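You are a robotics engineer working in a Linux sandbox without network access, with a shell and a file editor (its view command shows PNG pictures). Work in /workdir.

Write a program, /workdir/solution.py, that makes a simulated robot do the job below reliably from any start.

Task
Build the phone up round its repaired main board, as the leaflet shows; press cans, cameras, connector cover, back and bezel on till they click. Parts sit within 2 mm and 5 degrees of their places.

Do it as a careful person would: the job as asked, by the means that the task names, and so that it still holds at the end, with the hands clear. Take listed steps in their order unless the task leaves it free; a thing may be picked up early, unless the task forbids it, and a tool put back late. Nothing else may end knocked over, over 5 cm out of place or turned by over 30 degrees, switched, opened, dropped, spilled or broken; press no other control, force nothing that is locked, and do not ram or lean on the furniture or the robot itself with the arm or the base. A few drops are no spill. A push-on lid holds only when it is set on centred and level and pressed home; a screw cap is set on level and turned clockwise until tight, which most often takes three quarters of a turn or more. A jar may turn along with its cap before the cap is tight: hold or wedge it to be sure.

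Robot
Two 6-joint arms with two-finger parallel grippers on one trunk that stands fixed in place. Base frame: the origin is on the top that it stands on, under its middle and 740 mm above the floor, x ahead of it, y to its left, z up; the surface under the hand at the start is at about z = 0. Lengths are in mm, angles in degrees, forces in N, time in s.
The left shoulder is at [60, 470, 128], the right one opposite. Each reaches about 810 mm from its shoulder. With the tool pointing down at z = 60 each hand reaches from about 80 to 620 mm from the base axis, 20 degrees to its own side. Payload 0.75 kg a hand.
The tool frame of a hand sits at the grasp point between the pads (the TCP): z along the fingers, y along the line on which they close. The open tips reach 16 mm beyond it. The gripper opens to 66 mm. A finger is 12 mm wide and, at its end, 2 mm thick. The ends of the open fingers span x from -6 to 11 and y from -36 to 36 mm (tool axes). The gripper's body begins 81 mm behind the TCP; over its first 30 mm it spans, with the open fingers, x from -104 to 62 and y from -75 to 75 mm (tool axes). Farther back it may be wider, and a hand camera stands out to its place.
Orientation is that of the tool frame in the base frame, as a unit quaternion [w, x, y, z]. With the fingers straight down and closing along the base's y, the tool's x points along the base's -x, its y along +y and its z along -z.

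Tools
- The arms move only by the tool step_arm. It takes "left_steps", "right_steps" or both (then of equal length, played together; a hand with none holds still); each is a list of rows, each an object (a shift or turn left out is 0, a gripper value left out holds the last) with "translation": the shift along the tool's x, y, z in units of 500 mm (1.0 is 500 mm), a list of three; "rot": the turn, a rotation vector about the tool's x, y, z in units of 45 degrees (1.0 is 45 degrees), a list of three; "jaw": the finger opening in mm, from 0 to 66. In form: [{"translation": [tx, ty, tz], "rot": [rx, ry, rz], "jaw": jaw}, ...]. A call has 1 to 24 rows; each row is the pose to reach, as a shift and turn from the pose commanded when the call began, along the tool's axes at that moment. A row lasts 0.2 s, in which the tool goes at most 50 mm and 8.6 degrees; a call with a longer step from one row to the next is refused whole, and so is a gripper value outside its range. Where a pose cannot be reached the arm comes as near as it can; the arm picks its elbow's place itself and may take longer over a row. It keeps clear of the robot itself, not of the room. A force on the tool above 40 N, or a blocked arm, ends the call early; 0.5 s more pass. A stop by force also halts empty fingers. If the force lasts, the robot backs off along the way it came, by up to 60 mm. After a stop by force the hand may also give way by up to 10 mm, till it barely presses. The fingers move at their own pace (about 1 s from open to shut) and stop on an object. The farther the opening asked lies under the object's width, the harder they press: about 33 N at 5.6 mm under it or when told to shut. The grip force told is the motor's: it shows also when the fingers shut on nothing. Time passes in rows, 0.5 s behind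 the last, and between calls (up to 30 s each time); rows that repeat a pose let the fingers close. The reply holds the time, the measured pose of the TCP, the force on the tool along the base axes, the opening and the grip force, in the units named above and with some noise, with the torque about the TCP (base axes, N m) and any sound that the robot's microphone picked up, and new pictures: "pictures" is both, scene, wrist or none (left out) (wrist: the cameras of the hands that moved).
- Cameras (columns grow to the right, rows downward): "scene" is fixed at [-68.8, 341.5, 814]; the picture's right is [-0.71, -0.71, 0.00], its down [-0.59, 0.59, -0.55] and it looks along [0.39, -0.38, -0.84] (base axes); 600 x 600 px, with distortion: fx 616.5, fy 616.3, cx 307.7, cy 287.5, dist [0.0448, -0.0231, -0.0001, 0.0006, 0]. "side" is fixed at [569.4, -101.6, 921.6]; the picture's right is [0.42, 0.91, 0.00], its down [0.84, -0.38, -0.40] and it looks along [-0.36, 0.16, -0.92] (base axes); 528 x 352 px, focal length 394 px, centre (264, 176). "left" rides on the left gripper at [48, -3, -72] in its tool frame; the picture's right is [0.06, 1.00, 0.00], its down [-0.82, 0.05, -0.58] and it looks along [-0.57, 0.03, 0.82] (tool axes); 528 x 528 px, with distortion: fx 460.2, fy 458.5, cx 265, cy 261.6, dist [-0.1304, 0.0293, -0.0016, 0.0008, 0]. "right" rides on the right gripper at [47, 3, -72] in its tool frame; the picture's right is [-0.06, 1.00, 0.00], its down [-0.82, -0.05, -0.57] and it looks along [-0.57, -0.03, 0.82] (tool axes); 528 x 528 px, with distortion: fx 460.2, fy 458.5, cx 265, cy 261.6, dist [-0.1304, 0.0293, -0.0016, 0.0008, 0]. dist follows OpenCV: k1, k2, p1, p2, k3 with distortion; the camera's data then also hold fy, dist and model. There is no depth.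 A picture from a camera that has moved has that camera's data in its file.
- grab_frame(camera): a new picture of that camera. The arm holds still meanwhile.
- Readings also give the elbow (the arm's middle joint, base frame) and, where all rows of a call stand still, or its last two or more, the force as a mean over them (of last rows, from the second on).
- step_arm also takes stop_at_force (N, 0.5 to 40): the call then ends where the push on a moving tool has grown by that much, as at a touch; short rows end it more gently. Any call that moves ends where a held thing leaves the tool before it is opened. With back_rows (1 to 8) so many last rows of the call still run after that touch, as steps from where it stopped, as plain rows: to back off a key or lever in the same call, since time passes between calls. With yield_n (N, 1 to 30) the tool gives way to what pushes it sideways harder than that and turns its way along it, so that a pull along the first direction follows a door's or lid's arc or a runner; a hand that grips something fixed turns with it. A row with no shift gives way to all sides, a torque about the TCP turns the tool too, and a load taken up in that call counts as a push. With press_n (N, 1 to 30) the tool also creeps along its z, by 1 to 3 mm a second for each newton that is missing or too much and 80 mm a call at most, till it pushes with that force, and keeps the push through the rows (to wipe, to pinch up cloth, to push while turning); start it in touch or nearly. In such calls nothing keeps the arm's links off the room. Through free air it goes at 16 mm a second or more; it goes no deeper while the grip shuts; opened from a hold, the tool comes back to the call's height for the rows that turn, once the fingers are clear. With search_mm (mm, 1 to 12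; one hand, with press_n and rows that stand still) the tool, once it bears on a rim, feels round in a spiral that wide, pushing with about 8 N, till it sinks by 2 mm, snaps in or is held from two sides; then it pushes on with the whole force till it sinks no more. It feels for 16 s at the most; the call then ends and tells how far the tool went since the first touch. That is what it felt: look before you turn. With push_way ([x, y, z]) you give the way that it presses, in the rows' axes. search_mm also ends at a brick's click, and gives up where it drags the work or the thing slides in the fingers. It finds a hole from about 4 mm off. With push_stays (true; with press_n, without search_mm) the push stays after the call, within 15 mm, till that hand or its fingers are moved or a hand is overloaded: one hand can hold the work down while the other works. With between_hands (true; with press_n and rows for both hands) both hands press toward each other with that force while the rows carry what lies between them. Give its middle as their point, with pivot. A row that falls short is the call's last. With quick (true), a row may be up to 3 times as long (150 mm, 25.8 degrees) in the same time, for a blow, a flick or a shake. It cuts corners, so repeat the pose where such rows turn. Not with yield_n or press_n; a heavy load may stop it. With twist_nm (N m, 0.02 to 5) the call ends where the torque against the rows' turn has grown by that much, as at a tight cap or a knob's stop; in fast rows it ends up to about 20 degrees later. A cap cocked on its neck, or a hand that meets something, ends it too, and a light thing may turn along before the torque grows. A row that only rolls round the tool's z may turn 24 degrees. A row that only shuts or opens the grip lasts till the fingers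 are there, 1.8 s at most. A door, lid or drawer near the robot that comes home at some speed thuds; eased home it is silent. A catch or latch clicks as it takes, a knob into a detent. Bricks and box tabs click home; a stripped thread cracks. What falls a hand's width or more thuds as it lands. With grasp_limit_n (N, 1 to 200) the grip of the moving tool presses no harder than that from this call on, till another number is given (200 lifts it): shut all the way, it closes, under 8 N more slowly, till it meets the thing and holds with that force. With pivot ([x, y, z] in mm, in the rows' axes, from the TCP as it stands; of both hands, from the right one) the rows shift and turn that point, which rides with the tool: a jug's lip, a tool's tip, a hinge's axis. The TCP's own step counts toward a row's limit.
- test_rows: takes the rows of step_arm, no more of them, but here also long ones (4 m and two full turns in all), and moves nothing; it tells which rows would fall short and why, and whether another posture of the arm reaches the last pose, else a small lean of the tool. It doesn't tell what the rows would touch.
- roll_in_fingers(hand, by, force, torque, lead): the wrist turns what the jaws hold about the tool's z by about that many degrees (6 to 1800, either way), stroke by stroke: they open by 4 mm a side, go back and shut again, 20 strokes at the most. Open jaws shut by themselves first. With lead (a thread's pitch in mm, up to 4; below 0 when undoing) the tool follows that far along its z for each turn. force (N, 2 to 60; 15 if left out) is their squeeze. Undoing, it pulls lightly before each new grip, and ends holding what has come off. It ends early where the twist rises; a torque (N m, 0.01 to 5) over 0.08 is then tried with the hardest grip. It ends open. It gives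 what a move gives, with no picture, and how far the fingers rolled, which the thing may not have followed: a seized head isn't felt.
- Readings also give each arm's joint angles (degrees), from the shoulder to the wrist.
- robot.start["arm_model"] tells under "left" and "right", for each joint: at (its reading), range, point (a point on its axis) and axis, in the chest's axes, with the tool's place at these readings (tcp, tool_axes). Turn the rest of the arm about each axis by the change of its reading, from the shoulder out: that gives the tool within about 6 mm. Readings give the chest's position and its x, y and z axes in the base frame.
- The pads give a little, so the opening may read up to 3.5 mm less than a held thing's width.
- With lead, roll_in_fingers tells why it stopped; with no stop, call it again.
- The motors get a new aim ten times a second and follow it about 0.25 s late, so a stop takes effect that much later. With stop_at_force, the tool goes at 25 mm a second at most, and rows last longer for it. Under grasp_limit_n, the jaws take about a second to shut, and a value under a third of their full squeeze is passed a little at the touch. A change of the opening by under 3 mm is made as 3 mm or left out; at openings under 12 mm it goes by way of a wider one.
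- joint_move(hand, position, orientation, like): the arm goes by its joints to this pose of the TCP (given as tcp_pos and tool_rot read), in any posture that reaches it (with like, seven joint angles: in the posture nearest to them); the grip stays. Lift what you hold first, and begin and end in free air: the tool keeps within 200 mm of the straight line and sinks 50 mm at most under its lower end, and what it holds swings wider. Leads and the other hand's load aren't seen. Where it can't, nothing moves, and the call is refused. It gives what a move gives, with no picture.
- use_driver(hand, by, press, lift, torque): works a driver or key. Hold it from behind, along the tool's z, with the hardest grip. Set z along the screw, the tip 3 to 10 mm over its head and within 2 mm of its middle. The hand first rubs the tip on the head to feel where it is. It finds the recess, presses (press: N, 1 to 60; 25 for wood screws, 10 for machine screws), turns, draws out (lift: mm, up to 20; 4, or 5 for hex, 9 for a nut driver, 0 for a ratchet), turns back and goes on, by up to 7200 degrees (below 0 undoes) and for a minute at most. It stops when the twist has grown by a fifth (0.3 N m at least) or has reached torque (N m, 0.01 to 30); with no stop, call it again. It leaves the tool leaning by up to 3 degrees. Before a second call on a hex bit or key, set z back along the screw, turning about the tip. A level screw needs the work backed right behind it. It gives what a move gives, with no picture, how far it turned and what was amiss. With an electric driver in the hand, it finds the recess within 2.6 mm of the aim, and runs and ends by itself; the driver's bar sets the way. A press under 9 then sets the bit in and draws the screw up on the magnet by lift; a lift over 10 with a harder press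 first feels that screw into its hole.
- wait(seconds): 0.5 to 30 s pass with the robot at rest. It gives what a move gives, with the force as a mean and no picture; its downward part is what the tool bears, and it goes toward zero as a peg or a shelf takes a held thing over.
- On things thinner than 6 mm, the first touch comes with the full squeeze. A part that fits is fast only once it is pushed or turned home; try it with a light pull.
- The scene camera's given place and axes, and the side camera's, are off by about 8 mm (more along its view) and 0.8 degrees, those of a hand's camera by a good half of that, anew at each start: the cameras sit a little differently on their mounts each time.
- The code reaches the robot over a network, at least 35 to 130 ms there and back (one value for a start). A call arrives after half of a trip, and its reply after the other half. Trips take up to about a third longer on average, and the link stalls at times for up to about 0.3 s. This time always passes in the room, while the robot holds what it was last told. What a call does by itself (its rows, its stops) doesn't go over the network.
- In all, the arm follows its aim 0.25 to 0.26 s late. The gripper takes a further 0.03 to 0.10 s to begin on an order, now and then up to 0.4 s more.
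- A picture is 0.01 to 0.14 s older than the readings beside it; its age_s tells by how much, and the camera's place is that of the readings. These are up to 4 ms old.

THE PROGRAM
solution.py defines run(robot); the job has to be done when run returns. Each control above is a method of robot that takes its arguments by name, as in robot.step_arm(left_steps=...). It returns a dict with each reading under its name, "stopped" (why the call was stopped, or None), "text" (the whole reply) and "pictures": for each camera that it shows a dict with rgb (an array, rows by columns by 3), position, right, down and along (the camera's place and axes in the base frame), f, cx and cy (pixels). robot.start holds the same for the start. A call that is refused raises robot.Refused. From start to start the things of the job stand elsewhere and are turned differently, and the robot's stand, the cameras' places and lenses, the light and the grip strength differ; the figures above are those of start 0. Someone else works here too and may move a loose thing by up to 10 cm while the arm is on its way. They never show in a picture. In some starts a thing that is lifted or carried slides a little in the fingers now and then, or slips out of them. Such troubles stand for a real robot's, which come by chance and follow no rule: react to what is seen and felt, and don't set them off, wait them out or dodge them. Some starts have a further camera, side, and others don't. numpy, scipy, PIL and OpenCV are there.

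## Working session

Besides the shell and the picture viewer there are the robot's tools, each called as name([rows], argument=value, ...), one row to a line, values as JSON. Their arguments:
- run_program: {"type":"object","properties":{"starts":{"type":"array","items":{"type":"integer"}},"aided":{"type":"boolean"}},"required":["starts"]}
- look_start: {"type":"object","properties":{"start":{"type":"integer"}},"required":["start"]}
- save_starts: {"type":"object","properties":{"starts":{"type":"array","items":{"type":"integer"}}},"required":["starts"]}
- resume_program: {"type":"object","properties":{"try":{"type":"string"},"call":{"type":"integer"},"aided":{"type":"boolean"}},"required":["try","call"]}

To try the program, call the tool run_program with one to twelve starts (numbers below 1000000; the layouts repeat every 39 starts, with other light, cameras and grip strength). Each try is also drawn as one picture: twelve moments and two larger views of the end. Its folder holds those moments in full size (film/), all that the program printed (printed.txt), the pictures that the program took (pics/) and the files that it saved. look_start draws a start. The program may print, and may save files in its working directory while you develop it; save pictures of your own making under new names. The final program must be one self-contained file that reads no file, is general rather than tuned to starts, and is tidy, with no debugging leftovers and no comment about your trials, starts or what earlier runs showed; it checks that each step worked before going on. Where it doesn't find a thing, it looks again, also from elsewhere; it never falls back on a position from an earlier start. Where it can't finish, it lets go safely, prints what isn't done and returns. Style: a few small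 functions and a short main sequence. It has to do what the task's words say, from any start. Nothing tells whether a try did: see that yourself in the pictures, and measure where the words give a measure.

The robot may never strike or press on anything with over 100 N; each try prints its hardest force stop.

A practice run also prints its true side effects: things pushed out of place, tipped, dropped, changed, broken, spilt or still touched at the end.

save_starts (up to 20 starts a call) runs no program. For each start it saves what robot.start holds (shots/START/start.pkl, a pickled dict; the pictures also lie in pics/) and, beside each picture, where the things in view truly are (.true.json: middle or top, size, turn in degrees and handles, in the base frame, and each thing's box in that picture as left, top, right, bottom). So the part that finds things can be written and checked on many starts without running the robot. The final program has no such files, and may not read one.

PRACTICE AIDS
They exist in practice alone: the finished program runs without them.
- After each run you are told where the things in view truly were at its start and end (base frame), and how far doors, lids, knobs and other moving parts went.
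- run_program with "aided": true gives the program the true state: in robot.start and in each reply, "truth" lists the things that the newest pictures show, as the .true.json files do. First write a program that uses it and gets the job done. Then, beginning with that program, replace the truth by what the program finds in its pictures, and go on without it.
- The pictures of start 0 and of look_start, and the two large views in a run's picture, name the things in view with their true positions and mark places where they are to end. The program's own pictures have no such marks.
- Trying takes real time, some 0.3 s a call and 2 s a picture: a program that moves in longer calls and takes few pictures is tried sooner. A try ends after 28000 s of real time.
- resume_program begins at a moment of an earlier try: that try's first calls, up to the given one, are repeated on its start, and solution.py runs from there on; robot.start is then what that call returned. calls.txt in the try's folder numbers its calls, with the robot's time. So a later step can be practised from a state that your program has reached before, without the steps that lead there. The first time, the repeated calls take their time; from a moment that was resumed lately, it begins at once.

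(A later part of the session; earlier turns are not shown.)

```bash
cd /workdir && cat src/70_parts.py
```

```text
# ---------------------------------------------------------------- choosing a grip


@dataclass
class Part:
    name: str
    host: str
    seat: tuple  # where its underside belongs on the host
    across: bool = False  # the fingers close along its x, else along its y
    clicks: bool = False
    slides: bool = False  # it goes in from the side
    leeway: float = 1.4  # its shift from the seat and the height of a corner above it, added up
    askew: float = 3.5  # how far it may be turned there
    hold: tuple = (0, 0)
    depth: float = 4  # how far below its top the fingers reach
    squeeze: float = 10
    sure: float = SURE  # more, if something on the phone looks much like it

    @property
    def side(self):
        return "left" if self.name in RESTS["left"][1] else "right"

    @property
    def body(self):
        return BODIES[self.name]

    @property
    def thin(self):
        return self.body.tops.max() < 1.2

    @property
    def yaw(self):
        """How the hand is usually turned on it."""
        return 90 if self.across else 90 + 90 * SIGN[self.side]

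    @property
    def home(self):
        return self.host, pose(self.seat)

    @property
    def rest(self):
        return self.side + " mat", flat(*RESTS[self.side][1][self.name][:2], REST_TOP)


@dataclass
class Clip(Part):
    """A part that is pressed on, which also centres it."""
    clicks: bool = True
    leeway: float = 3.5


PARTS = [
    Part("main board", "frame", (0, 41.3, 25.1)),
    Clip("large can", "main board", (1, 5, 1.5)),
    Clip("small can", "main board", (20, -4, 1.5)),
    Clip("large camera", "main board", (-19, 8.9, 1.6)),
    Clip("small camera", "main board", (-19, -8.1, 1.6)),
    Clip("connector cover", "main board", (1, -13.5, 1.5), across=True),
    Part("coin motor", "frame", (-17, -42.1, 25.1), across=True, depth=3.2),
    Part("earpiece", "frame", (0, 66.8, 25.1), across=True, hold=(0, -1), sure=.7),
    Part("charging board", "frame", (12.1, -61, 25.1)),
    Part("loudspeaker", "frame", (-17.4, -61, 25.1)),
    Part("battery", "frame", (0, -6.4, 25.1), depth=6, squeeze=25),
    Part("coil plate", "frame", (0, -6.4, 28.9), depth=7.5, askew=5),
    Part("SIM carrier", "frame", (19.3, -42.2, 25.1), slides=True, hold=(14.3, 0), depth=5, sure=.7),
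    Clip("back", "frame", (0, 0, 31.2), across=True, depth=7.5, askew=.8, sure=.68),
    Clip("bezel", "back", (-19, 41.8, 1), across=True)]
FINGER_SKIN = np.array([(x, y, -h) for h in (0, .7, 1.5, 3, 5, 8, 13, 20, 30)
                        for x in np.linspace(-5.3 - .37 * h, 5.2 + .2 * h, 12)
                        for y in np.linspace(.1 * h - .2, 1.9 + .445 * h, 4)])
STEEP = 19  # a plate that slants by more wedges when it is slid
PALM = np.array([(x, y, -98) for x in (-107, 60) for y in (-75, 75)])


def above(T, height):
    return flat(z=height) @ T


def grip_on(body, hold, depth, yaw, lean):
    """The tips' pose on a body, with the middle of what they touch at the hold."""
    rot = facing(yaw, -lean)
    downhill = rot[:, 0] * (-1 if rot[2, 0] > 0 else 1)
    touch = min(10, depth / (1e-6 - downhill[2]))
    return pose((*(hold - downhill[:2] * (5 - touch / 2)), body.tops[1] - depth - 5 * downhill[2]), rot)


def width_in(body, grip):
    """How wide the body is where the fingers close on it."""
    points = carry(inv(grip), body.points)
    return np.ptp(points[np.abs(points[:, 0]) < 6.5, 1])


def headroom(bench, arm, part, tips, openings):
    """How far this pose of the tips must be raised for the hand to clear all but the part."""
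    skin = np.vstack([PALM, *(finger for opening in openings for finger in arm.both(FINGER_SKIN, opening))])
    return bench.sunk(carry(tips, skin), part.name).max()


def reaches(arm, elbow, *goals):
    """Whether the tips can go to these poses and rise from them, with the elbow bent by so much and the wrist free."""
    postures = (arm.angles(above(T, height)) for T in goals for height in (0, 30))
    return all(q is not None and q[2] > elbow and abs(q[5]) < HIGHEST[5] - 8 for q in postures)


def try_grip(bench, arm, part, goal, hold, yaw, least):
    """The most upright grip of this kind that takes the part to a goal, and the depth it lacks for want of room."""
    here, there = bench.world.at(part.name), bench.world.at(goal[0]) @ goal[1]
    for lean in range(least, 45, 4):
        grip = grip_on(part.body, hold, part.depth, yaw, lean)
        width = width_in(part.body, grip)
        if width < WIDE - 4 and reaches(arm, 50 - lean / 2, here @ grip, there @ grip):
            lack = max(headroom(bench, arm, part, here @ grip, (width, width + 3, min(width + 6, WIDE))), 0)
            return above(grip, lack), lack
    return None, np.inf


def holds(part, turns):
    """Ways to take a part: the hand's turn from the usual one, how far off the middle, and the point held."""
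    return [(turned, aside, aside * (part.body.half - 1) * turn("z", part.yaw + turned)[:2, 0])
            for turned, aside in product(turns, (0, -.4, .4, -.75, .75))]


def choose_grip(bench, part):
    """An arm, a grip and where to take the part: its seat if that can be done, else its rest."""
    grip, lack = try_grip(bench, bench.arms[part.side], part, part.home, part.hold, part.yaw, 20 * part.slides)
    if lack < .3:
        return bench.arms[part.side], grip, part.home
    choices, goals = [], [part.rest] if part.slides else [part.home, part.rest]
    for arm, goal, (turned, aside, hold) in product(bench.arms.values(), goals, holds(part, (0, 180, 90, 270))):
        grip, lack = try_grip(bench, arm, part, goal, hold, part.yaw + turned, 0)
        depth, kind = part.depth - lack, (part.name, turned % 180, *hold.round())
        if depth > .5:
            fall = headroom(bench, arm, part, bench.world.at(goal[0]) @ goal[1] @ grip, [width_in(part.body, grip) + 2])
            cost = max(fall - depth, -3) / 3 + (180 - tilt_of(grip)) / 40 + 2 * (goal[0] != part.host) + turned / 900
            merit = min(depth, 3) - 2 * aside ** 2 - cost - bench.tried.count(kind) / 2
            choices.append((merit, (kind, arm, grip, goal)))
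    if not choices:
        raise Trouble(f"the {part.name} cannot be gripped where it lies")
    kind, *choice = best_of(choices)
    bench.tried.append(kind)
    return choice


def purchase(bench, part, T):
    """How well the fingers could get hold of a part at this pose: mostly, how far down its sides they would reach."""
    merits = []
    for turned, aside, hold in holds(part, (0, 90)):
        grip = grip_on(part.body, hold, part.depth, part.yaw + turned, 0)
        if (width := width_in(part.body, grip)) < WIDE - 4:
            lack = headroom(bench, bench.arm, part, T @ grip, (width, min(width + 6, WIDE)))
            merits.append(min(part.depth - lack, 4) - 2 * aside ** 2)
    return max(merits)


def way_out(bench, part):
    """The straight way along which a plate slides, with nothing to stop it, to where it is best gripped."""
    here, ways = resting(bench, part.name, bench.world.at(part.name)), [(.5, None)]
    for yaw in range(0, 360, 30):
        T, step, merits = here, 4 * turn("z", yaw_of(here) + yaw)[:2, 0], []
        for count in range(30):
            snag = bench.sunk(carry(flat(*step) @ T, part.body.foot), part.name).max()
            if snag > 1 + tilt_of(T) / 14 or tilt_of(T) > STEEP:
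                break
            T = resting(bench, part.name, flat(*step) @ T)
            merits.append(purchase(bench, part, T) + min(T[2, 3] - here[2, 3], 0) / 3 - tilt_of(T) / 10)
            if count > 1:  # it may stop a step short or go a step too far
                ways.append((min(merits[-3:]) - count / 30, count * step))
    return best_of(ways)


# ---------------------------------------------------------------- picking, placing and pressing

CRUISE = 44
WALL, NOSE = 31.75, -12.6  # the frame's side with the SIM slot, and the carrier's inner end
# The way of the SIM carrier into its slot: how far out from its seat, and how far above it.
SLOT_WAY = (28, 1), (26.5, .8), (25.3, .7), (23.8, .6), (22.2, .2), (20.4, .1), (18.4, .1), (16.4, .1)


def travel(arm, goal):
    """Up, across and down to a pose; the hand turns the way that its wrist allows."""
    up, over = (above(T, max(CRUISE - T[2, 3], 0)) for T in (arm.world.at(arm.tips), goal))
    halfway = pose((up + over)[:3, 3] / 2, arm.reached((arm.q + arm.must_reach(over)) / 2)[:3, :3])
    arm.go(up, halfway, over, goal, pace=20)


def rise(arm, height):
    arm.go(above(arm.world.at(arm.tips), height), pace=8)


def pick(bench, part, grip):
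    world, arm, name = bench.world, bench.arm, part.name
    width = width_in(part.body, grip)

    def goal(height=0):
        return world.at(name) @ above(grip, height)
    arm.jaw = spread = width + (10 if headroom(bench, arm, part, goal(), (width + 8, width + 10)) < 0 else 6)
    travel(arm, goal(30))
    bench.check(name, (1.5, 1.5, 0, 0, 0, 2.5))
    arm.go(goal(11))
    bench.check(name, (.4, .4, 0, 0, 0, 1))
    arm.settle(goal(part.depth + 1), .7, 1, 1)
    for _ in range(3):
        arm.settle(goal(), .6, .4, 1)
        bench.check(name, (.3, .3, 0, 0, 0, .7))
        arm.settle(goal(), .4, .25, 1)
        if pinch(bench, part, grip):
            arm.held = arm.opening
            return world.move(name, arm.tips, (.1, .1, .1, .5, .5, .3))
        arm.grip(spread)
    raise Trouble(f"the {name} was not gripped")


def pinch(bench, part, grip):
    """Shut the fingers on a part, which centres it between them. Tells whether they hold it as meant."""
    world, arm, name = bench.world, bench.arm, part.name
    before, closing = world.at(arm.tips, name), np.abs(grip[:2, 1])
    arm.grip(0, 6, grasp_limit_n=part.squeeze)
    jolt, miss = (gap(T, world.at(arm.tips, name))[:3] for T in (before, grip))
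    good = abs(miss[2]) < 1.2 and norm(miss[:2]) < 1.5 and abs(arm.opening - width_in(part.body, grip)) < 2.2
    world.loosen(name, (*(closing + .15 + np.abs(jolt[:2])), max(jolt[2], .05), .3, .3, 1.5))
    if good:
        world.correct(name, arm.tips, Fit(inv(grip), 1, None, np.diag([*100 * closing, 0, 0, 0, 4]), np.zeros(6)))
    bench.look(*bench.under(name))
    return good


def place(bench, part, host, seat):
    """Let the part go just above its seat, as low as the fingers have room for."""
    world, arm, name = bench.world, bench.arm, part.name
    ground, openings = bench.under(host), arm.opening + np.array([.3, 3.3])

    def goal(height):
        seated = world.at(host) @ seat @ world.at(arm.tips, name)
        return above(seated, max(headroom(bench, arm, part, seated, openings) + .5, 1.2) + height)

    def look():
        return bench.look(*ground, name, steady="frame")  # in the part's shadow, a rib's two edges look alike
    travel(arm, goal(16))
    for below in ground[1:]:
        world.loosen(below, STIRRED)
    if not look().keys() & ground and host == part.host:
        raise Trouble(f"the {host} is not where it should be")
    arm.go(goal(7))
    for height, across, within in (1, .6, 1), (0, .25, .4), (0, .25, .4):
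        look()
        arm.settle(goal(height), across, within)
    let_go(bench, part, host, seat)


def tipped(bench, part):
    """The poses in which a part that belongs in a pocket may lie with a side up on its rim."""
    if part.clicks or bench.world.parent[part.name] != part.host:
        return []
    seat = bench.world.at(part.host) @ pose(part.seat)
    return [resting(bench, part.name, seat @ flat(*way)) for way in product((-1.5, 0, 1.5), repeat=2)]


def let_go(bench, part, host, seat):
    arm = bench.arm
    arm.grip(arm.opening + 3.3)
    bench.world.put(part.name, host, seat, np.zeros(6))
    rise(arm, 25)
    arm.grip(WIDE)
    bench.check(part.name, (1, 1, .7, 1.5, 1.5, 2.5), tipped(bench, part))


def square(bench, part):
    """Turn a plate on its seat without lifting it, as the fingers catch only the top of its edges there."""
    arm = bench.use(bench.arms[part.side])
    grip, _ = try_grip(bench, arm, part, part.home, part.hold, part.yaw, 0)
    if grip is None:
        raise Trouble(f"the {part.name} is out of reach")
    pick(bench, part, grip)
    for _ in range(2):
        arm.roll(-offset(bench.world, part)[5])
    let_go(bench, part, *part.home)


def poke(arm, point, yaw):
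    """The pose of the tips on this point: flat on it, unless the arm would be at full stretch."""
    out = point[:2] - arm.shoulder
    heading = np.degrees(np.arctan2(out[1], out[0]))
    if yaw is not None:
        heading += (yaw - heading + 90) % 180 - 90
    for lean in range(0, 41, 2):
        rot = facing(heading, -lean)
        touch = pose(point - min(1 + .75 * lean, 4) * rot[:, 0], rot)
        if reaches(arm, 42 - 10 * (lean > 2), touch):
            break
    return touch


@contextmanager
def tips_on(bench, part, spread, jaw=0, yaw=None):
    """Bring the tips down on the part's middle; afterwards rise, note a click, and see where the part lies."""
    world, name = bench.world, part.name
    arm = bench.use(bench.nearest(world.at(name)[:3, 3]))

    def touch(height):
        return above(poke(arm, carry(world.at(name), (0, 0, part.body.crown)), yaw), height)
    arm.jaw, heard = WIDE, arm.clicks
    travel(arm, touch(22))
    bench.check(name, STIRRED)
    arm.go(touch(12))
    bench.look(*bench.under(name))
    arm.grip(jaw, 6)
    arm.settle(touch(3), .7, 1, 2)
    arm.settle(touch(.7), .4, .4, 2)
    try:
        yield arm
        arm.push(arm.q, np.zeros(3))
        arm.go(touch(25), pace=8)
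    finally:
        if arm.clicks > heard and part.clicks:
            bench.fast.add(name)
            world.put(name, *part.home, STIRRED)
    arm.grip(WIDE)
    bench.check(name, spread, tipped(bench, part))


def press(bench, part):
    """Push on the part, harder and harder, till it clicks."""
    with tips_on(bench, part, (.7, .7, .5, 1.5, 1.5, 1.5)) as arm:
        q, heard = arm.q, arm.clicks
        for force in range(4, 33, 4):
            arm.push(q, np.array([0, 0, -force]))
            if arm.clicks > heard or arm.reply[arm.side + "_force"][2] > 33:
                break


def spin(bench, part):
    """Turn a part that lies askew on its seat, with a fingertip on each of its ends."""
    world, name = bench.world, part.name
    jaw = 2 * part.body.half[0 if part.across else 1] - 8
    with tips_on(bench, part, (1, 1, .7, 1.5, 1.5, 5), jaw, yaw_of(world.at(part.host)) + part.yaw) as arm:
        yaw = offset(world, part)[5]
        back = -np.clip(yaw, -8, 8)
        arm.push(arm.q, np.array([0, 0, -7]))
        arm.roll(back)
        world.put(name, part.host, flat(*part.seat, yaw + .7 * back), np.zeros(6))


def drag(bench, part):
    """Slide a part to its seat, and downhill, with the fingertips on it; the seat stops it."""
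    world, name = bench.world, part.name
    with tips_on(bench, part, (2.5, 2.5, 1, 2, 2, 2.5)) as arm:
        downhill = np.clip(50 * world.at(name)[:2, 2], -1.5, 1.5)
        way = gap(world.at(name), world.at(part.host) @ pose(part.seat))[:2] + downhill
        arm.rub(way + 2 * unit(way))
        world.put(name, part.host, flat(*part.seat, offset(world, part)[5]), np.zeros(6))


def shove(bench, part):
    """Slide a plate that lies too low for the fingers a stretch toward a place where its edges stand free."""
    world, name = bench.world, part.name
    way, parent = way_out(bench, part), world.parent[name]
    if way is None:
        return fetch(bench, part)
    with tips_on(bench, part, (3, 3, 1.5, 4, 4, 5)) as arm:
        start = world.at(arm.tips)
        arm.rub(unit(way) * min(norm(way), 30))
        T = resting(bench, name, flat(*gap(start, world.at(arm.tips))[:2]) @ world.at(name))
        world.put(name, parent, inv(world.at(parent)) @ T, np.zeros(6))
    find(bench, part)  # the tips may have slipped on it


def slide_in(bench, part):
    """Feed the SIM carrier into its slot, till it stays there by itself."""
    world, arm, name = bench.world, bench.arm, part.name
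    dipped = twist(np.array([0, 0, 0, -1.2, -5, 0]))  # only its inner end may touch, or it would tip the frame

    def goal(out, up):
        return (world.at("frame") @ flat(out, 0, up) @ pose(part.seat) @ flat(NOSE) @ dipped @ flat(-NOSE)
                @ world.at(arm.tips, name))
    travel(arm, goal(35, 20))
    world.loosen("frame", STIRRED)
    bench.look("jig", "frame", name)
    arm.go(goal(31, 4))
    bench.look("jig", "frame", name)
    try:
        for out, up in SLOT_WAY:
            arm.settle(goal(out, up), .4, .3, .8 if out > 26 else 9, carry(world.at(name, arm.tips), (NOSE, 0, 0)))
            world.loosen(name, (.05, .05, .1, .1, .5, .1))
            world.loosen("frame", np.multiply((.1, .1, .05, .05, .05, .1), out < 25))
            if len(bench.look("jig", "frame", name).keys() - {"jig"}) < 2 or offset(world, part)[0] > out + 2.5:
                raise Trouble("it does not go into its slot")
    except Trouble:
        if offset(world, part)[0] > 19:  # farther in, it can be let go and pushed on
            arm.go(shifted(world.at(arm.tips), np.r_[14 * world.at("frame")[:3, 0], 0, 0, 0]), pace=4)
            raise
    arm.grip(arm.opening + 7.5)
    world.move(name, "frame", np.zeros(6))
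    arm.go(shifted(world.at(arm.tips), np.r_[12 * world.at("frame")[:3, 0], 0, 0, 0]))
    bench.check(name, (1, .3, 1.5, 1.5, 7, 1))


def push_in(bench, part):
    """Push the SIM carrier home by shutting the fingers astride the frame's side; they move truer than the arm."""
    world, arm, name = bench.world, bench.use(bench.arms[part.side]), part.name
    line = pose((WALL, part.seat[1], 25.7), turn("y", 8))  # the outer tip's way: it rises, as the carrier's end must
    start = offset(world, part)[0]

    def astride(height):
        return above(world.at("frame") @ line @ pose((max(start, 14) + 3 - WIDE / 2, 0, 0), facing(90)), height)

    def middle():
        return (inv(line) @ world.at(arm.tips, "frame"))[0, 3]

    def check():
        bench.check("frame" if hidden(world, part) else name, (.6, .3, .4, .5, 1.5, .7))
    arm.jaw = WIDE
    travel(arm, astride(20))
    check()
    arm.go(astride(8))
    for height in 4, 0, 0:
        bench.look("jig", "frame")
        arm.settle(astride(height), .4, .3, 1)
    for out in (out for out in (13, 6, .3) if out < max(start, 1)):
        arm.grip(2 * (out - middle()), 5)
        world.put(name, "frame", flat(out) @ pose(part.seat), (1.8, .2, 0, 0, 0, .2))  # it may run on by itself
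        check()
    if middle() + arm.opening / 2 < 1.3:
        bench.fast.add(name)
    arm.grip(WIDE)
    rise(arm, 20)
```

run_program(starts=[167,168,169,170,171,172,173,174,175,176,177,178])

```text
start 167: the program ran to its end; ended at 1405 s after 913 calls; force stops 0; side effects: none; picture: runs/066_start167/film.png
truly, at the start (base frame, mm): repaired main board middle [149.0, 185.0, 16.0], turned -101.0 degrees; phone earpiece middle [252.0, 81.0, 15.0], turned -101.0 degrees; coin motor middle [134.0, 106.0, 15.0], turned -101.0 degrees; loudspeaker box middle [322.0, 157.0, 16.0], turned -101.0 degrees; small charging board middle [309.0, 88.0, 15.0], turned -101.0 degrees; flat phone battery middle [216.0, -198.0, 15.0], turned -78.0 degrees; charging coil plate middle [294.0, -181.0, 13.0], turned -78.0 degrees; sim card carrier middle [374.0, -151.0, 15.0], turned -78.0 degrees; large shield can middle [215.0, 182.0, 14.0], turned -101.0 degrees; small shield can middle [207.0, 138.0, 14.0], turned -101.0 degrees; connector cover middle [198.0, 91.0, 14.0], turned -101.0 degrees; large camera middle [269.0, 172.0, 15.0], turned -101.0 degrees; small camera middle [261.0, 128.0, 15.0], turned -101.0 degrees; teal phone back middle [285.0, -280.0, 14.0], turned -78.0 degrees; camera bezel middle [395.0, -221.0, 14.0], turned -78.0 degrees; open phone frame middle [308.0, -50.0, 27.0], turned -90.0 degrees
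truly, at the end (base frame, mm): repaired main board middle [348.0, -51.0, 28.0], turned -90.0 degrees; coin motor middle [265.0, -34.0, 27.0], turned -89.0 degrees; loudspeaker box middle [246.0, -33.0, 28.0], turned -89.0 degrees; small charging board middle [247.0, -62.0, 27.0], turned -90.0 degrees; flat phone battery middle [301.0, -50.0, 27.0], turned -90.0 degrees; charging coil plate middle [301.0, -51.0, 30.0], turned -90.0 degrees; sim card carrier middle [265.0, -70.0, 27.0], turned -90.0 degrees; large shield can middle [353.0, -52.0, 27.0], turned -90.0 degrees; connector cover middle [335.0, -52.0, 27.0], turned -90.0 degrees; teal phone back middle [308.0, -50.0, 32.0], turned -90.0 degrees; camera bezel middle [349.0, -31.0, 34.0], turned -90.0 degrees; black spacer middle [293.0, -527.0, 10.0], turned -90.0 degrees; thumb nut middle [341.0, -527.0, 12.0], turned -90.0 degrees; wide parts board middle [305.0, -230.0, 7.0], turned -78.0 degrees; small heat pad middle [225.0, -553.0, 10.0], turned -90.0 degrees; black spacer middle [293.0, -572.0, 10.0], turned -90.0 degrees
The phone is built up.

start 168: the program ran to its end; ended at 1345 s after 863 calls; force stops 0; side effects: none; picture: runs/066_start168/film.png
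truly, at the start (base frame, mm): repaired main board middle [213.0, 243.0, 16.0], turned -105.0 degrees; phone earpiece middle [308.0, 132.0, 15.0], turned -105.0 degrees; coin motor middle [192.0, 166.0, 15.0], turned -105.0 degrees; loudspeaker box middle [383.0, 204.0, 16.0], turned -105.0 degrees; small charging board middle [366.0, 136.0, 15.0], turned -105.0 degrees; flat phone battery middle [181.0, -140.0, 15.0], turned -81.0 degrees; charging coil plate middle [260.0, -127.0, 13.0], turned -81.0 degrees; sim card carrier middle [342.0, -102.0, 15.0], turned -81.0 degrees; large shield can middle [278.0, 236.0, 14.0], turned -105.0 degrees; small shield can middle [267.0, 193.0, 14.0], turned -105.0 degrees; connector cover middle [255.0, 146.0, 14.0], turned -105.0 degrees; large camera middle [331.0, 222.0, 15.0], turned -105.0 degrees; small camera middle [320.0, 179.0, 15.0], turned -105.0 degrees; teal phone back middle [245.0, -226.0, 14.0], turned -81.0 degrees; camera bezel middle [358.0, -172.0, 14.0], turned -81.0 degrees; open phone frame middle [358.0, 0.0, 27.0], turned -90.0 degrees
truly, at the end (base frame, mm): repaired main board middle [398.0, 0.0, 28.0], turned -90.0 degrees; loudspeaker box middle [297.0, 17.0, 28.0], turned -90.0 degrees; small charging board middle [296.0, -12.0, 27.0], turned -89.0 degrees; flat phone battery middle [351.0, 0.0, 27.0], turned -90.0 degrees; charging coil plate middle [351.0, 0.0, 30.0], turned -90.0 degrees; large shield can middle [403.0, -1.0, 27.0], turned -90.0 degrees; teal phone back middle [358.0, 0.0, 32.0], turned -90.0 degrees; camera bezel middle [399.0, 19.0, 34.0], turned -90.0 degrees; small heat pad middle [275.0, -503.0, 10.0], turned -90.0 degrees; black spacer middle [343.0, -477.0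, 10.0], turned -90.0 degrees; thumb nut middle [391.0, -477.0, 12.0], turned -90.0 degrees; black spacer middle [343.0, -522.0, 10.0], turned -90.0 degrees; small parts board middle [286.0, 188.0, 7.0], turned -105.0 degrees; thumb nut middle [391.0, -522.0, 12.0], turned -90.0 degrees; wide parts board middle [268.0, -176.0, 7.0], turned -81.0 degrees; black spacer middle [343.0, -567.0, 10.0], turned -90.0 degrees
The phone is built up.

start 169: the program ran to its end; ended at 1434 s after 971 calls; force stops 0; side effects: none; picture: runs/066_start169/film.png
truly, at the start (base frame, mm): repaired main board middle [188.0, 224.0, 16.0], turned -101.0 degrees; phone earpiece middle [290.0, 120.0, 15.0], turned -101.0 degrees; coin motor middle [173.0, 145.0, 15.0], turned -101.0 degrees; loudspeaker box middle [361.0, 196.0, 16.0], turned -101.0 degrees; small charging board middle [348.0, 127.0, 15.0], turned -101.0 degrees; flat phone battery middle [142.0, -173.0, 15.0], turned -86.0 degrees; charging coil plate middle [222.0, -168.0, 13.0], turned -86.0 degrees; sim card carrier middle [306.0, -150.0, 15.0], turned -86.0 degrees; large shield can middle [254.0, 221.0, 14.0], turned -101.0 degrees; small shield can middle [245.0, 177.0, 14.0], turned -101.0 degrees; connector cover middle [236.0, 130.0, 14.0], turned -101.0 degrees; large camera middle [308.0, 211.0, 15.0], turned -101.0 degrees; small camera middle [299.0, 167.0, 15.0], turned -101.0 degrees; teal phone back middle [198.0, -264.0, 14.0], turned -86.0 degrees; camera bezel middle [316.0, -221.0, 14.0], turned -86.0 degrees; open phone frame middle [308.0, -50.0, 27.0], turned -90.0 degrees
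truly, at the end (base frame, mm): repaired main board middle [348.0, -51.0, 28.0], turned -90.0 degrees; phone earpiece middle [343.0, -1.0, 12.0], turned -93.0 degrees; coin motor middle [265.0, -33.0, 27.0], turned -90.0 degrees; loudspeaker box middle [361.0, 196.0, 16.0], turned -101.0 degrees; small charging board middle [348.0, 127.0, 15.0], turned -101.0 degrees; flat phone battery middle [142.0, -173.0, 15.0], turned -86.0 degrees; charging coil plate middle [222.0, -168.0, 13.0], turned -86.0 degrees; sim card carrier middle [306.0, -150.0, 15.0], turned -86.0 degrees; large shield can middle [353.0, -52.0, 27.0], turned -90.0 degrees; small shield can middle [344.0, -71.0, 27.0], turned -90.0 degrees; connector cover middle [335.0, -52.0, 27.0], turned -91.0 degrees; large camera middle [357.0, -32.0, 28.0], turned -90.0 degrees; small camera middle [340.0, -32.0, 28.0], turned -91.0 degrees; teal phone back middle [198.0, -264.0, 14.0], turned -86.0 degrees; camera bezel middle [316.0, -221.0, 14.0], turned -86.0 degrees; black spacer middle [293.0, -527.0, 10.0], turned -90.0 degrees
connector cover: the connector cover is not where it should be
earpiece: stopped in row 16 (left hand): the held thing left the tool
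earpiece: the earpiece cannot be gripped where it lies
earpiece: the earpiece cannot be gripped where it lies
earpiece: the earpiece cannot be gripped where it lies
earpiece: the earpiece cannot be gripped where it lies
earpiece: the earpiece cannot be gripped where it lies
earpiece: the earpiece cannot be gripped where it lies
earpiece: the earpiece cannot be gripped where it lies
earpiece: the earpiece cannot be gripped where it lies
earpiece: the earpiece cannot be gripped where it lies
earpiece: the earpiece cannot be gripped where it lies
earpiece: the earpiece cannot be gripped where it lies
Not done, as the earpiece was not found: earpiece, charging board, loudspeaker, battery, coil plate, SIM carrier, back, bezel

start 170: the program ran to its end; ended at 1494 s after 1016 calls; force stops 0; side effects: none; picture: runs/066_start170/film.png
truly, at the start (base frame, mm): repaired main board middle [287.0, 202.0, 16.0], turned -91.0 degrees; phone earpiece middle [405.0, 116.0, 15.0], turned -91.0 degrees; coin motor middle [285.0, 122.0, 15.0], turned -91.0 degrees; loudspeaker box middle [462.0, 202.0, 16.0], turned -91.0 degrees; small charging board middle [460.0, 132.0, 15.0], turned -91.0 degrees; flat phone battery middle [230.0, -252.0, 15.0], turned -63.0 degrees; charging coil plate middle [302.0, -216.0, 13.0], turned -63.0 degrees; sim card carrier middle [372.0, -167.0, 15.0], turned -63.0 degrees; large shield can middle [352.0, 210.0, 14.0], turned -91.0 degrees; small shield can middle [351.0, 165.0, 14.0], turned -91.0 degrees; connector cover middle [350.0, 117.0, 14.0], turned -91.0 degrees; large camera middle [407.0, 209.0, 15.0], turned -91.0 degrees; small camera middle [406.0, 164.0, 15.0], turned -91.0 degrees; teal phone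 back middle [317.0, -314.0, 14.0], turned -63.0 degrees; camera bezel middle [409.0, -230.0, 14.0], turned -63.0 degrees; small parts board middle [371.0, 165.0, 7.0], turned -91.0 degrees
truly, at the end (base frame, mm): repaired main board middle [398.0, -50.0, 28.0], turned -90.0 degrees; coin motor middle [315.0, -34.0, 27.0], turned -90.0 degrees; loudspeaker box middle [296.0, -32.0, 28.0], turned -90.0 degrees; small charging board middle [297.0, -62.0, 27.0], turned -90.0 degrees; flat phone battery middle [351.0, -50.0, 27.0], turned -90.0 degrees; charging coil plate middle [351.0, -50.0, 30.0], turned -90.0 degrees; sim card carrier middle [315.0, -70.0, 27.0], turned -90.0 degrees; large shield can middle [403.0, -51.0, 27.0], turned -89.0 degrees; small shield can middle [394.0, -70.0, 27.0], turned -90.0 degrees; connector cover middle [385.0, -51.0, 27.0], turned -90.0 degrees; large camera middle [408.0, -31.0, 28.0], turned -90.0 degrees; teal phone back middle [358.0, -50.0, 32.0], turned -90.0 degrees; camera bezel middle [399.0, -31.0, 34.0], turned -90.0 degrees; wide parts board middle [324.0, -261.0, 7.0], turned -63.0 degrees; black spacer middle [343.0, -527.0, 10.0], turned -90.0 degrees; small heat pad middle [275.0, -553.0, 10.0], turned -90.0 degrees
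The phone is built up.

start 171: the program ran to its end; ended at 1468 s after 919 calls; force stops 0; side effects: none; picture: runs/066_start171/film.png
truly, at the start (base frame, mm): repaired main board middle [196.0, 154.0, 16.0], turned -70.0 degrees; phone earpiece middle [337.0, 118.0, 15.0], turned -70.0 degrees; coin motor middle [224.0, 79.0, 15.0], turned -70.0 degrees; loudspeaker box middle [358.0, 220.0, 16.0], turned -70.0 degrees; small charging board middle [383.0, 154.0, 15.0], turned -70.0 degrees; flat phone battery middle [230.0, -158.0, 15.0], turned -96.0 degrees; charging coil plate middle [309.0, -167.0, 13.0], turned -96.0 degrees; sim card carrier middle [395.0, -165.0, 15.0], turned -96.0 degrees; large shield can middle [254.0, 186.0, 14.0], turned -70.0 degrees; small shield can middle [269.0, 144.0, 14.0], turned -70.0 degrees; connector cover middle [286.0, 99.0, 14.0], turned -70.0 degrees; large camera middle [305.0, 205.0, 15.0], turned -70.0 degrees; small camera middle [321.0, 163.0, 15.0], turned -70.0 degrees; teal phone back middle [269.0, -258.0, 14.0], turned -96.0 degrees; camera bezel middle [392.0, -237.0, 14.0], turned -96.0 degrees; open phone frame middle [308.0, -50.0, 27.0], turned -90.0 degrees
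truly, at the end (base frame, mm): repaired main board middle [348.0, -51.0, 28.0], turned -90.0 degrees; coin motor middle [266.0, -33.0, 27.0], turned -90.0 degrees; loudspeaker box middle [247.0, -33.0, 28.0], turned -90.0 degrees; small charging board middle [246.0, -63.0, 27.0], turned -90.0 degrees; flat phone battery middle [301.0, -51.0, 27.0], turned -90.0 degrees; charging coil plate middle [301.0, -51.0, 30.0], turned -90.0 degrees; sim card carrier middle [265.0, -70.0, 27.0], turned -90.0 degrees; large shield can middle [353.0, -52.0, 27.0], turned -90.0 degrees; small shield can middle [344.0, -71.0, 27.0], turned -90.0 degrees; connector cover middle [335.0, -52.0, 27.0], turned -89.0 degrees; large camera middle [357.0, -32.0, 28.0], turned -90.0 degrees; teal phone back middle [308.0, -50.0, 32.0], turned -90.0 degrees; camera bezel middle [350.0, -32.0, 34.0], turned -90.0 degrees; black spacer middle [293.0, -527.0, 10.0], turned -90.0 degrees; thumb nut middle [341.0, -527.0, 12.0], turned -90.0 degrees; wide parts board middle [304.0, -217.0, 7.0], turned -96.0 degrees
The phone is built up.

start 172: the program ran to its end; ended at 1468 s after 963 calls; force stops 0; side effects: none; picture: runs/066_start172/film.png
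truly, at the start (base frame, mm): repaired main board middle [260.0, 180.0, 16.0], turned -88.0 degrees; phone earpiece middle [383.0, 101.0, 15.0], turned -88.0 degrees; coin motor middle [263.0, 100.0, 15.0], turned -88.0 degrees; loudspeaker box middle [435.0, 191.0, 16.0], turned -88.0 degrees; small charging board middle [438.0, 121.0, 15.0], turned -88.0 degrees; flat phone battery middle [284.0, -180.0, 15.0], turned -86.0 degrees; charging coil plate middle [363.0, -175.0, 13.0], turned -86.0 degrees; sim card carrier middle [447.0, -157.0, 15.0], turned -86.0 degrees; large shield can middle [325.0, 192.0, 14.0], turned -88.0 degrees; small shield can middle [327.0, 147.0, 14.0], turned -88.0 degrees; connector cover middle [329.0, 99.0, 14.0], turned -88.0 degrees; large camera middle [380.0, 194.0, 15.0], turned -88.0 degrees; small camera middle [382.0, 149.0, 15.0], turned -88.0 degrees; teal phone back middle [340.0, -272.0, 14.0], turned -86.0 degrees; camera bezel middle [457.0, -229.0, 14.0], turned -86.0 degrees; open phone frame middle [358.0, -50.0, 27.0], turned -90.0 degrees
truly, at the end (base frame, mm): repaired main board middle [398.0, -51.0, 28.0], turned -90.0 degrees; coin motor middle [315.0, -34.0, 27.0], turned -90.0 degrees; loudspeaker box middle [296.0, -33.0, 28.0], turned -90.0 degrees; small charging board middle [297.0, -63.0, 27.0], turned -90.0 degrees; flat phone battery middle [351.0, -50.0, 27.0], turned -90.0 degrees; charging coil plate middle [351.0, -50.0, 30.0], turned -90.0 degrees; large shield can middle [403.0, -52.0, 27.0], turned -90.0 degrees; connector cover middle [385.0, -52.0, 27.0], turned -90.0 degrees; teal phone back middle [358.0, -50.0, 32.0], turned -90.0 degrees; camera bezel middle [399.0, -32.0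, 34.0], turned -90.0 degrees; black spacer middle [343.0, -527.0, 10.0], turned -90.0 degrees; small heat pad middle [275.0, -553.0, 10.0], turned -90.0 degrees; wide parts board middle [367.0, -225.0, 7.0], turned -86.0 degrees; thumb nut middle [391.0, -527.0, 12.0], turned -90.0 degrees; black spacer middle [343.0, -572.0, 10.0], turned -90.0 degrees; thumb nut middle [391.0, -572.0, 12.0], turned -90.0 degrees
The phone is built up.

start 173: the program ran to its end; ended at 1382 s after 891 calls; force stops 0; side effects: none; picture: runs/066_start173/film.png
truly, at the start (base frame, mm): repaired main board middle [231.0, 229.0, 16.0], turned -115.0 degrees; phone earpiece middle [304.0, 103.0, 15.0], turned -115.0 degrees; coin motor middle [197.0, 157.0, 15.0], turned -115.0 degrees; loudspeaker box middle [392.0, 160.0, 16.0], turned -115.0 degrees; small charging board middle [362.0, 96.0, 15.0], turned -115.0 degrees; flat phone battery middle [246.0, -194.0, 15.0], turned -86.0 degrees; charging coil plate middle [326.0, -189.0, 13.0], turned -86.0 degrees; sim card carrier middle [410.0, -171.0, 15.0], turned -86.0 degrees; large shield can middle [294.0, 211.0, 14.0], turned -115.0 degrees; small shield can middle [275.0, 170.0, 14.0], turned -115.0 degrees; connector cover middle [255.0, 127.0, 14.0], turned -115.0 degrees; large camera middle [344.0, 187.0, 15.0], turned -115.0 degrees; small camera middle [325.0, 147.0, 15.0], turned -115.0 degrees; teal phone back middle [302.0, -286.0, 14.0], turned -86.0 degrees; camera bezel middle [420.0, -242.0, 14.0], turned -86.0 degrees; open phone frame middle [308.0, -50.0, 27.0], turned -90.0 degrees
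truly, at the end (base frame, mm): repaired main board middle [348.0, -51.0, 28.0], turned -90.0 degrees; phone earpiece middle [374.0, -50.0, 27.0], turned -90.0 degrees; coin motor middle [265.0, -33.0, 27.0], turned -91.0 degrees; loudspeaker box middle [247.0, -33.0, 28.0], turned -90.0 degrees; small charging board middle [247.0, -62.0, 27.0], turned -90.0 degrees; flat phone battery middle [301.0, -50.0, 27.0], turned -90.0 degrees; charging coil plate middle [301.0, -50.0, 30.0], turned -90.0 degrees; sim card carrier middle [265.0, -70.0, 27.0], turned -90.0 degrees; large shield can middle [353.0, -52.0, 27.0], turned -90.0 degrees; small shield can middle [344.0, -71.0, 27.0], turned -90.0 degrees; connector cover middle [335.0, -51.0, 27.0], turned -90.0 degrees; large camera middle [357.0, -32.0, 28.0], turned -90.0 degrees; small camera middle [340.0, -31.0, 28.0], turned -90.0 degrees; teal phone back middle [308.0, -50.0, 32.0], turned -90.0 degrees; camera bezel middle [349.0, -31.0, 34.0], turned -90.0 degrees; black spacer middle [293.0, -527.0, 10.0], turned -90.0 degrees
The phone is built up.

start 174: the program ran to its end; ended at 1524 s after 1010 calls; force stops 0; side effects: none; picture: runs/066_start174/film.png
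truly, at the start (base frame, mm): repaired main board middle [219.0, 218.0, 16.0], turned -96.0 degrees; phone earpiece middle [330.0, 123.0, 15.0], turned -96.0 degrees; coin motor middle [211.0, 139.0, 15.0], turned -96.0 degrees; loudspeaker box middle [394.0, 205.0, 16.0], turned -96.0 degrees; small charging board middle [386.0, 135.0, 15.0], turned -96.0 degrees; flat phone battery middle [181.0, -217.0, 15.0], turned -93.0 degrees; charging coil plate middle [261.0, -222.0, 13.0], turned -93.0 degrees; sim card carrier middle [347.0, -215.0, 15.0], turned -93.0 degrees; large shield can middle [285.0, 221.0, 14.0], turned -96.0 degrees; small shield can middle [280.0, 177.0, 14.0], turned -96.0 degrees; connector cover middle [275.0, 129.0, 14.0], turned -96.0 degrees; large camera middle [340.0, 216.0, 15.0], turned -96.0 degrees; small camera middle [335.0, 171.0, 15.0], turned -96.0 degrees; teal phone back middle [226.0, -315.0, 14.0], turned -93.0 degrees; camera bezel middle [347.0, -287.0, 14.0], turned -93.0 degrees; open phone frame middle [308.0, -50.0, 27.0], turned -90.0 degrees
truly, at the end (base frame, mm): repaired main board middle [348.0, -51.0, 28.0], turned -90.0 degrees; coin motor middle [266.0, -33.0, 27.0], turned -91.0 degrees; loudspeaker box middle [247.0, -33.0, 28.0], turned -90.0 degrees; small charging board middle [247.0, -62.0, 27.0], turned -90.0 degrees; flat phone battery middle [301.0, -50.0, 27.0], turned -90.0 degrees; charging coil plate middle [301.0, -50.0, 30.0], turned -90.0 degrees; sim card carrier middle [265.0, -70.0, 27.0], turned -90.0 degrees; large shield can middle [353.0, -52.0, 27.0], turned -90.0 degrees; connector cover middle [335.0, -52.0, 27.0], turned -90.0 degrees; teal phone back middle [308.0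, -50.0, 32.0], turned -90.0 degrees; camera bezel middle [350.0, -32.0, 34.0], turned -90.0 degrees; wide parts board middle [258.0, -272.0, 7.0], turned -93.0 degrees; black spacer middle [293.0, -527.0, 10.0], turned -90.0 degrees; thumb nut middle [341.0, -527.0, 12.0], turned -90.0 degrees; small heat pad middle [225.0, -553.0, 10.0], turned -90.0 degrees; black spacer middle [293.0, -572.0, 10.0], turned -90.0 degrees
The phone is built up.

start 175: the program ran to its end; ended at 1501 s after 1020 calls; force stops 0; side effects: none; picture: runs/066_start175/film.png
truly, at the start (base frame, mm): repaired main board middle [228.0, 138.0, 16.0], turned -93.0 degrees; phone earpiece middle [343.0, 48.0, 15.0], turned -93.0 degrees; loudspeaker box middle [403.0, 133.0, 16.0], turned -93.0 degrees; small charging board middle [399.0, 63.0, 15.0], turned -93.0 degrees; flat phone battery middle [191.0, -194.0, 15.0], turned -88.0 degrees; charging coil plate middle [271.0, -192.0, 13.0], turned -88.0 degrees; sim card carrier middle [355.0, -177.0, 15.0], turned -88.0 degrees; large shield can middle [294.0, 144.0, 14.0], turned -93.0 degrees; small shield can middle [291.0, 99.0, 14.0], turned -93.0 degrees; connector cover middle [289.0, 51.0, 14.0], turned -93.0 degrees; large camera middle [348.0, 141.0, 15.0], turned -93.0 degrees; small camera middle [346.0, 96.0, 15.0], turned -93.0 degrees; teal phone back middle [244.0, -288.0, 14.0], turned -88.0 degrees; camera bezel middle [363.0, -249.0, 14.0], turned -88.0 degrees; open phone frame middle [358.0, -50.0, 27.0], turned -90.0 degrees; wide parts board middle [272.0, -242.0, 7.0], turned -88.0 degrees
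truly, at the end (base frame, mm): repaired main board middle [398.0, -51.0, 28.0], turned -90.0 degrees; coin motor middle [315.0, -33.0, 27.0], turned -90.0 degrees; loudspeaker box middle [297.0, -33.0, 28.0], turned -90.0 degrees; small charging board middle [297.0, -62.0, 27.0], turned -90.0 degrees; flat phone battery middle [351.0, -51.0, 27.0], turned -90.0 degrees; charging coil plate middle [351.0, -51.0, 30.0], turned -90.0 degrees; sim card carrier middle [315.0, -70.0, 27.0], turned -90.0 degrees; large shield can middle [403.0, -52.0, 27.0], turned -90.0 degrees; small shield can middle [394.0, -71.0, 27.0], turned -90.0 degrees; connector cover middle [385.0, -52.0, 27.0], turned -90.0 degrees; large camera middle [407.0, -32.0, 28.0], turned -90.0 degrees; teal phone back middle [358.0, -50.0, 32.0], turned -90.0 degrees; camera bezel middle [400.0, -32.0, 34.0], turned -90.0 degrees; wide parts board middle [272.0, -242.0, 7.0], turned -88.0 degrees; black spacer middle [343.0, -527.0, 10.0], turned -90.0 degrees; small heat pad middle [275.0, -553.0, 10.0], turned -90.0 degrees
The phone is built up.

start 176: the program ran to its end; ended at 1553 s after 981 calls; force stops 0; side effects: none; picture: runs/066_start176/film.png
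truly, at the start (base frame, mm): repaired main board middle [200.0, 190.0, 16.0], turned -75.0 degrees; phone earpiece middle [337.0, 140.0, 15.0], turned -75.0 degrees; coin motor middle [221.0, 113.0, 15.0], turned -75.0 degrees; loudspeaker box middle [368.0, 239.0, 16.0], turned -75.0 degrees; small charging board middle [386.0, 172.0, 15.0], turned -75.0 degrees; flat phone battery middle [235.0, -222.0, 15.0], turned -57.0 degrees; charging coil plate middle [302.0, -178.0, 13.0], turned -57.0 degrees; sim card carrier middle [367.0, -122.0, 15.0], turned -57.0 degrees; large shield can middle [261.0, 216.0, 14.0], turned -75.0 degrees; small shield can middle [272.0, 173.0, 14.0], turned -75.0 degrees; connector cover middle [284.0, 126.0, 14.0], turned -75.0 degrees; large camera middle [314.0, 230.0, 15.0], turned -75.0 degrees; small camera middle [325.0, 187.0, 15.0], turned -75.0 degrees; teal phone back middle [329.0, -274.0, 14.0], turned -57.0 degrees; camera bezel middle [410.0, -180.0, 14.0], turned -57.0 degrees; open phone frame middle [358.0, 0.0, 27.0], turned -90.0 degrees
truly, at the end (base frame, mm): repaired main board middle [398.0, 1.0, 28.0], turned -90.0 degrees; loudspeaker box middle [296.0, 18.0, 28.0], turned -90.0 degrees; small charging board middle [296.0, -12.0, 27.0], turned -91.0 degrees; flat phone battery middle [351.0, 1.0, 27.0], turned -90.0 degrees; charging coil plate middle [351.0, 1.0, 30.0], turned -90.0 degrees; sim card carrier middle [315.0, -19.0, 27.0], turned -90.0 degrees; large shield can middle [403.0, 0.0, 27.0], turned -90.0 degrees; teal phone back middle [358.0, 0.0, 32.0], turned -90.0 degrees; camera bezel middle [399.0, 19.0, 34.0], turned -90.0 degrees; small heat pad middle [275.0, -503.0, 10.0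], turned -90.0 degrees; black spacer middle [343.0, -477.0, 10.0], turned -90.0 degrees; thumb nut middle [391.0, -477.0, 12.0], turned -90.0 degrees; black spacer middle [343.0, -522.0, 10.0], turned -90.0 degrees; wide parts board middle [329.0, -220.0, 7.0], turned -57.0 degrees; thumb nut middle [391.0, -522.0, 12.0], turned -90.0 degrees; small parts board middle [291.0, 178.0, 7.0], turned -75.0 degrees
SIM carrier: the SIM carrier is not where it should be
The phone is built up.

start 177: the program ran to its end; ended at 1584 s after 1042 calls; force stops 1, the hardest at 40 N; side effects: none; picture: runs/066_start177/film.png
truly, at the start (base frame, mm): repaired main board middle [165.0, 200.0, 16.0], turned -70.0 degrees; phone earpiece middle [307.0, 164.0, 15.0], turned -70.0 degrees; coin motor middle [193.0, 125.0, 15.0], turned -70.0 degrees; loudspeaker box middle [328.0, 265.0, 16.0], turned -70.0 degrees; small charging board middle [352.0, 200.0, 15.0], turned -70.0 degrees; flat phone battery middle [182.0, -208.0, 15.0], turned -57.0 degrees; charging coil plate middle [249.0, -165.0, 13.0], turned -57.0 degrees; sim card carrier middle [314.0, -109.0, 15.0], turned -57.0 degrees; large shield can middle [223.0, 232.0, 14.0], turned -70.0 degrees; small shield can middle [238.0, 190.0, 14.0], turned -70.0 degrees; connector cover middle [255.0, 145.0, 14.0], turned -70.0 degrees; small camera middle [290.0, 209.0, 15.0], turned -70.0 degrees; teal phone back middle [275.0, -261.0, 14.0], turned -57.0 degrees; camera bezel middle [357.0, -167.0, 14.0], turned -57.0 degrees; open phone frame middle [358.0, 0.0, 27.0], turned -90.0 degrees; small parts board middle [257.0, 196.0, 7.0], turned -70.0 degrees
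truly, at the end (base frame, mm): repaired main board middle [399.0, 1.0, 28.0], turned -90.0 degrees; loudspeaker box middle [297.0, 18.0, 28.0], turned -91.0 degrees; small charging board middle [296.0, -12.0, 27.0], turned -90.0 degrees; flat phone battery middle [351.0, 0.0, 27.0], turned -90.0 degrees; charging coil plate middle [352.0, 1.0, 30.0], turned -90.0 degrees; sim card carrier middle [316.0, -19.0, 27.0], turned -90.0 degrees; large shield can middle [404.0, 0.0, 27.0], turned -90.0 degrees; teal phone back middle [358.0, 0.0, 32.0], turned -90.0 degrees; camera bezel middle [400.0, 19.0, 34.0], turned -91.0 degrees; small heat pad middle [275.0, -503.0, 10.0], turned -90.0 degrees; black spacer middle [343.0, -477.0, 10.0], turned -90.0 degrees; thumb nut middle [391.0, -477.0, 12.0], turned -90.0 degrees; black spacer middle [343.0, -522.0, 10.0], turned -90.0 degrees; wide parts board middle [276.0, -207.0, 7.0], turned -57.0 degrees; small parts board middle [257.0, 197.0, 7.0], turned -70.0 degrees; thumb nut middle [391.0, -522.0, 12.0], turned -90.0 degrees
connector cover: stopped in row 4 (left hand): the force on the tool passed its limit at 40 N (the readings are from after the stop)
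The phone is built up.

start 178: the program ran to its end; ended at 1574 s after 1011 calls; force stops 1, the hardest at 40 N; side effects: none; picture: runs/066_start178/film.png
truly, at the start (base frame, mm): repaired main board middle [106.0, 213.0, 16.0], turned -99.0 degrees; phone earpiece middle [212.0, 113.0, 15.0], turned -99.0 degrees; coin motor middle [94.0, 134.0, 15.0], turned -99.0 degrees; loudspeaker box middle [279.0, 192.0, 16.0], turned -99.0 degrees; small charging board middle [269.0, 123.0, 15.0], turned -99.0 degrees; flat phone battery middle [213.0, -193.0, 15.0], turned -71.0 degrees; charging coil plate middle [289.0, -167.0, 13.0], turned -71.0 degrees; sim card carrier middle [366.0, -129.0, 15.0], turned -71.0 degrees; large shield can middle [171.0, 214.0, 14.0], turned -99.0 degrees; small shield can middle [165.0, 169.0, 14.0], turned -99.0 degrees; connector cover middle [158.0, 122.0, 14.0], turned -99.0 degrees; large camera middle [226.0, 205.0, 15.0], turned -99.0 degrees; small camera middle [219.0, 161.0, 15.0], turned -99.0 degrees; teal phone back middle [291.0, -267.0, 14.0], turned -71.0 degrees; camera bezel middle [394.0, -195.0, 14.0], turned -71.0 degrees; thumb nut middle [341.0, -477.0, 12.0], turned -90.0 degrees
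truly, at the end (base frame, mm): repaired main board middle [348.0, 0.0, 28.0], turned -90.0 degrees; loudspeaker box middle [247.0, 18.0, 28.0], turned -91.0 degrees; small charging board middle [246.0, -12.0, 27.0], turned -90.0 degrees; flat phone battery middle [301.0, 0.0, 27.0], turned -90.0 degrees; charging coil plate middle [301.0, 0.0, 30.0], turned -90.0 degrees; sim card carrier middle [265.0, -20.0, 27.0], turned -90.0 degrees; large shield can middle [353.0, -1.0, 27.0], turned -90.0 degrees; small shield can middle [344.0, -20.0, 27.0], turned -89.0 degrees; large camera middle [357.0, 19.0, 28.0], turned -90.0 degrees; teal phone back middle [308.0, 0.0, 32.0], turned -90.0 degrees; camera bezel middle [349.0, 19.0, 34.0], turned -90.0 degrees; black spacer middle [293.0, -477.0, 10.0], turned -90.0 degrees; small heat pad middle [225.0, -503.0, 10.0], turned -90.0 degrees; thumb nut middle [341.0, -477.0, 12.0], turned -90.0 degrees; black spacer middle [293.0, -522.0, 10.0], turned -90.0 degrees; thumb nut middle [341.0, -522.0, 12.0], turned -90.0 degrees
small can: stopped in row 4 (right hand): the force on the tool passed its limit at 40 N (the readings are from after the stop)
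The phone is built up.
```

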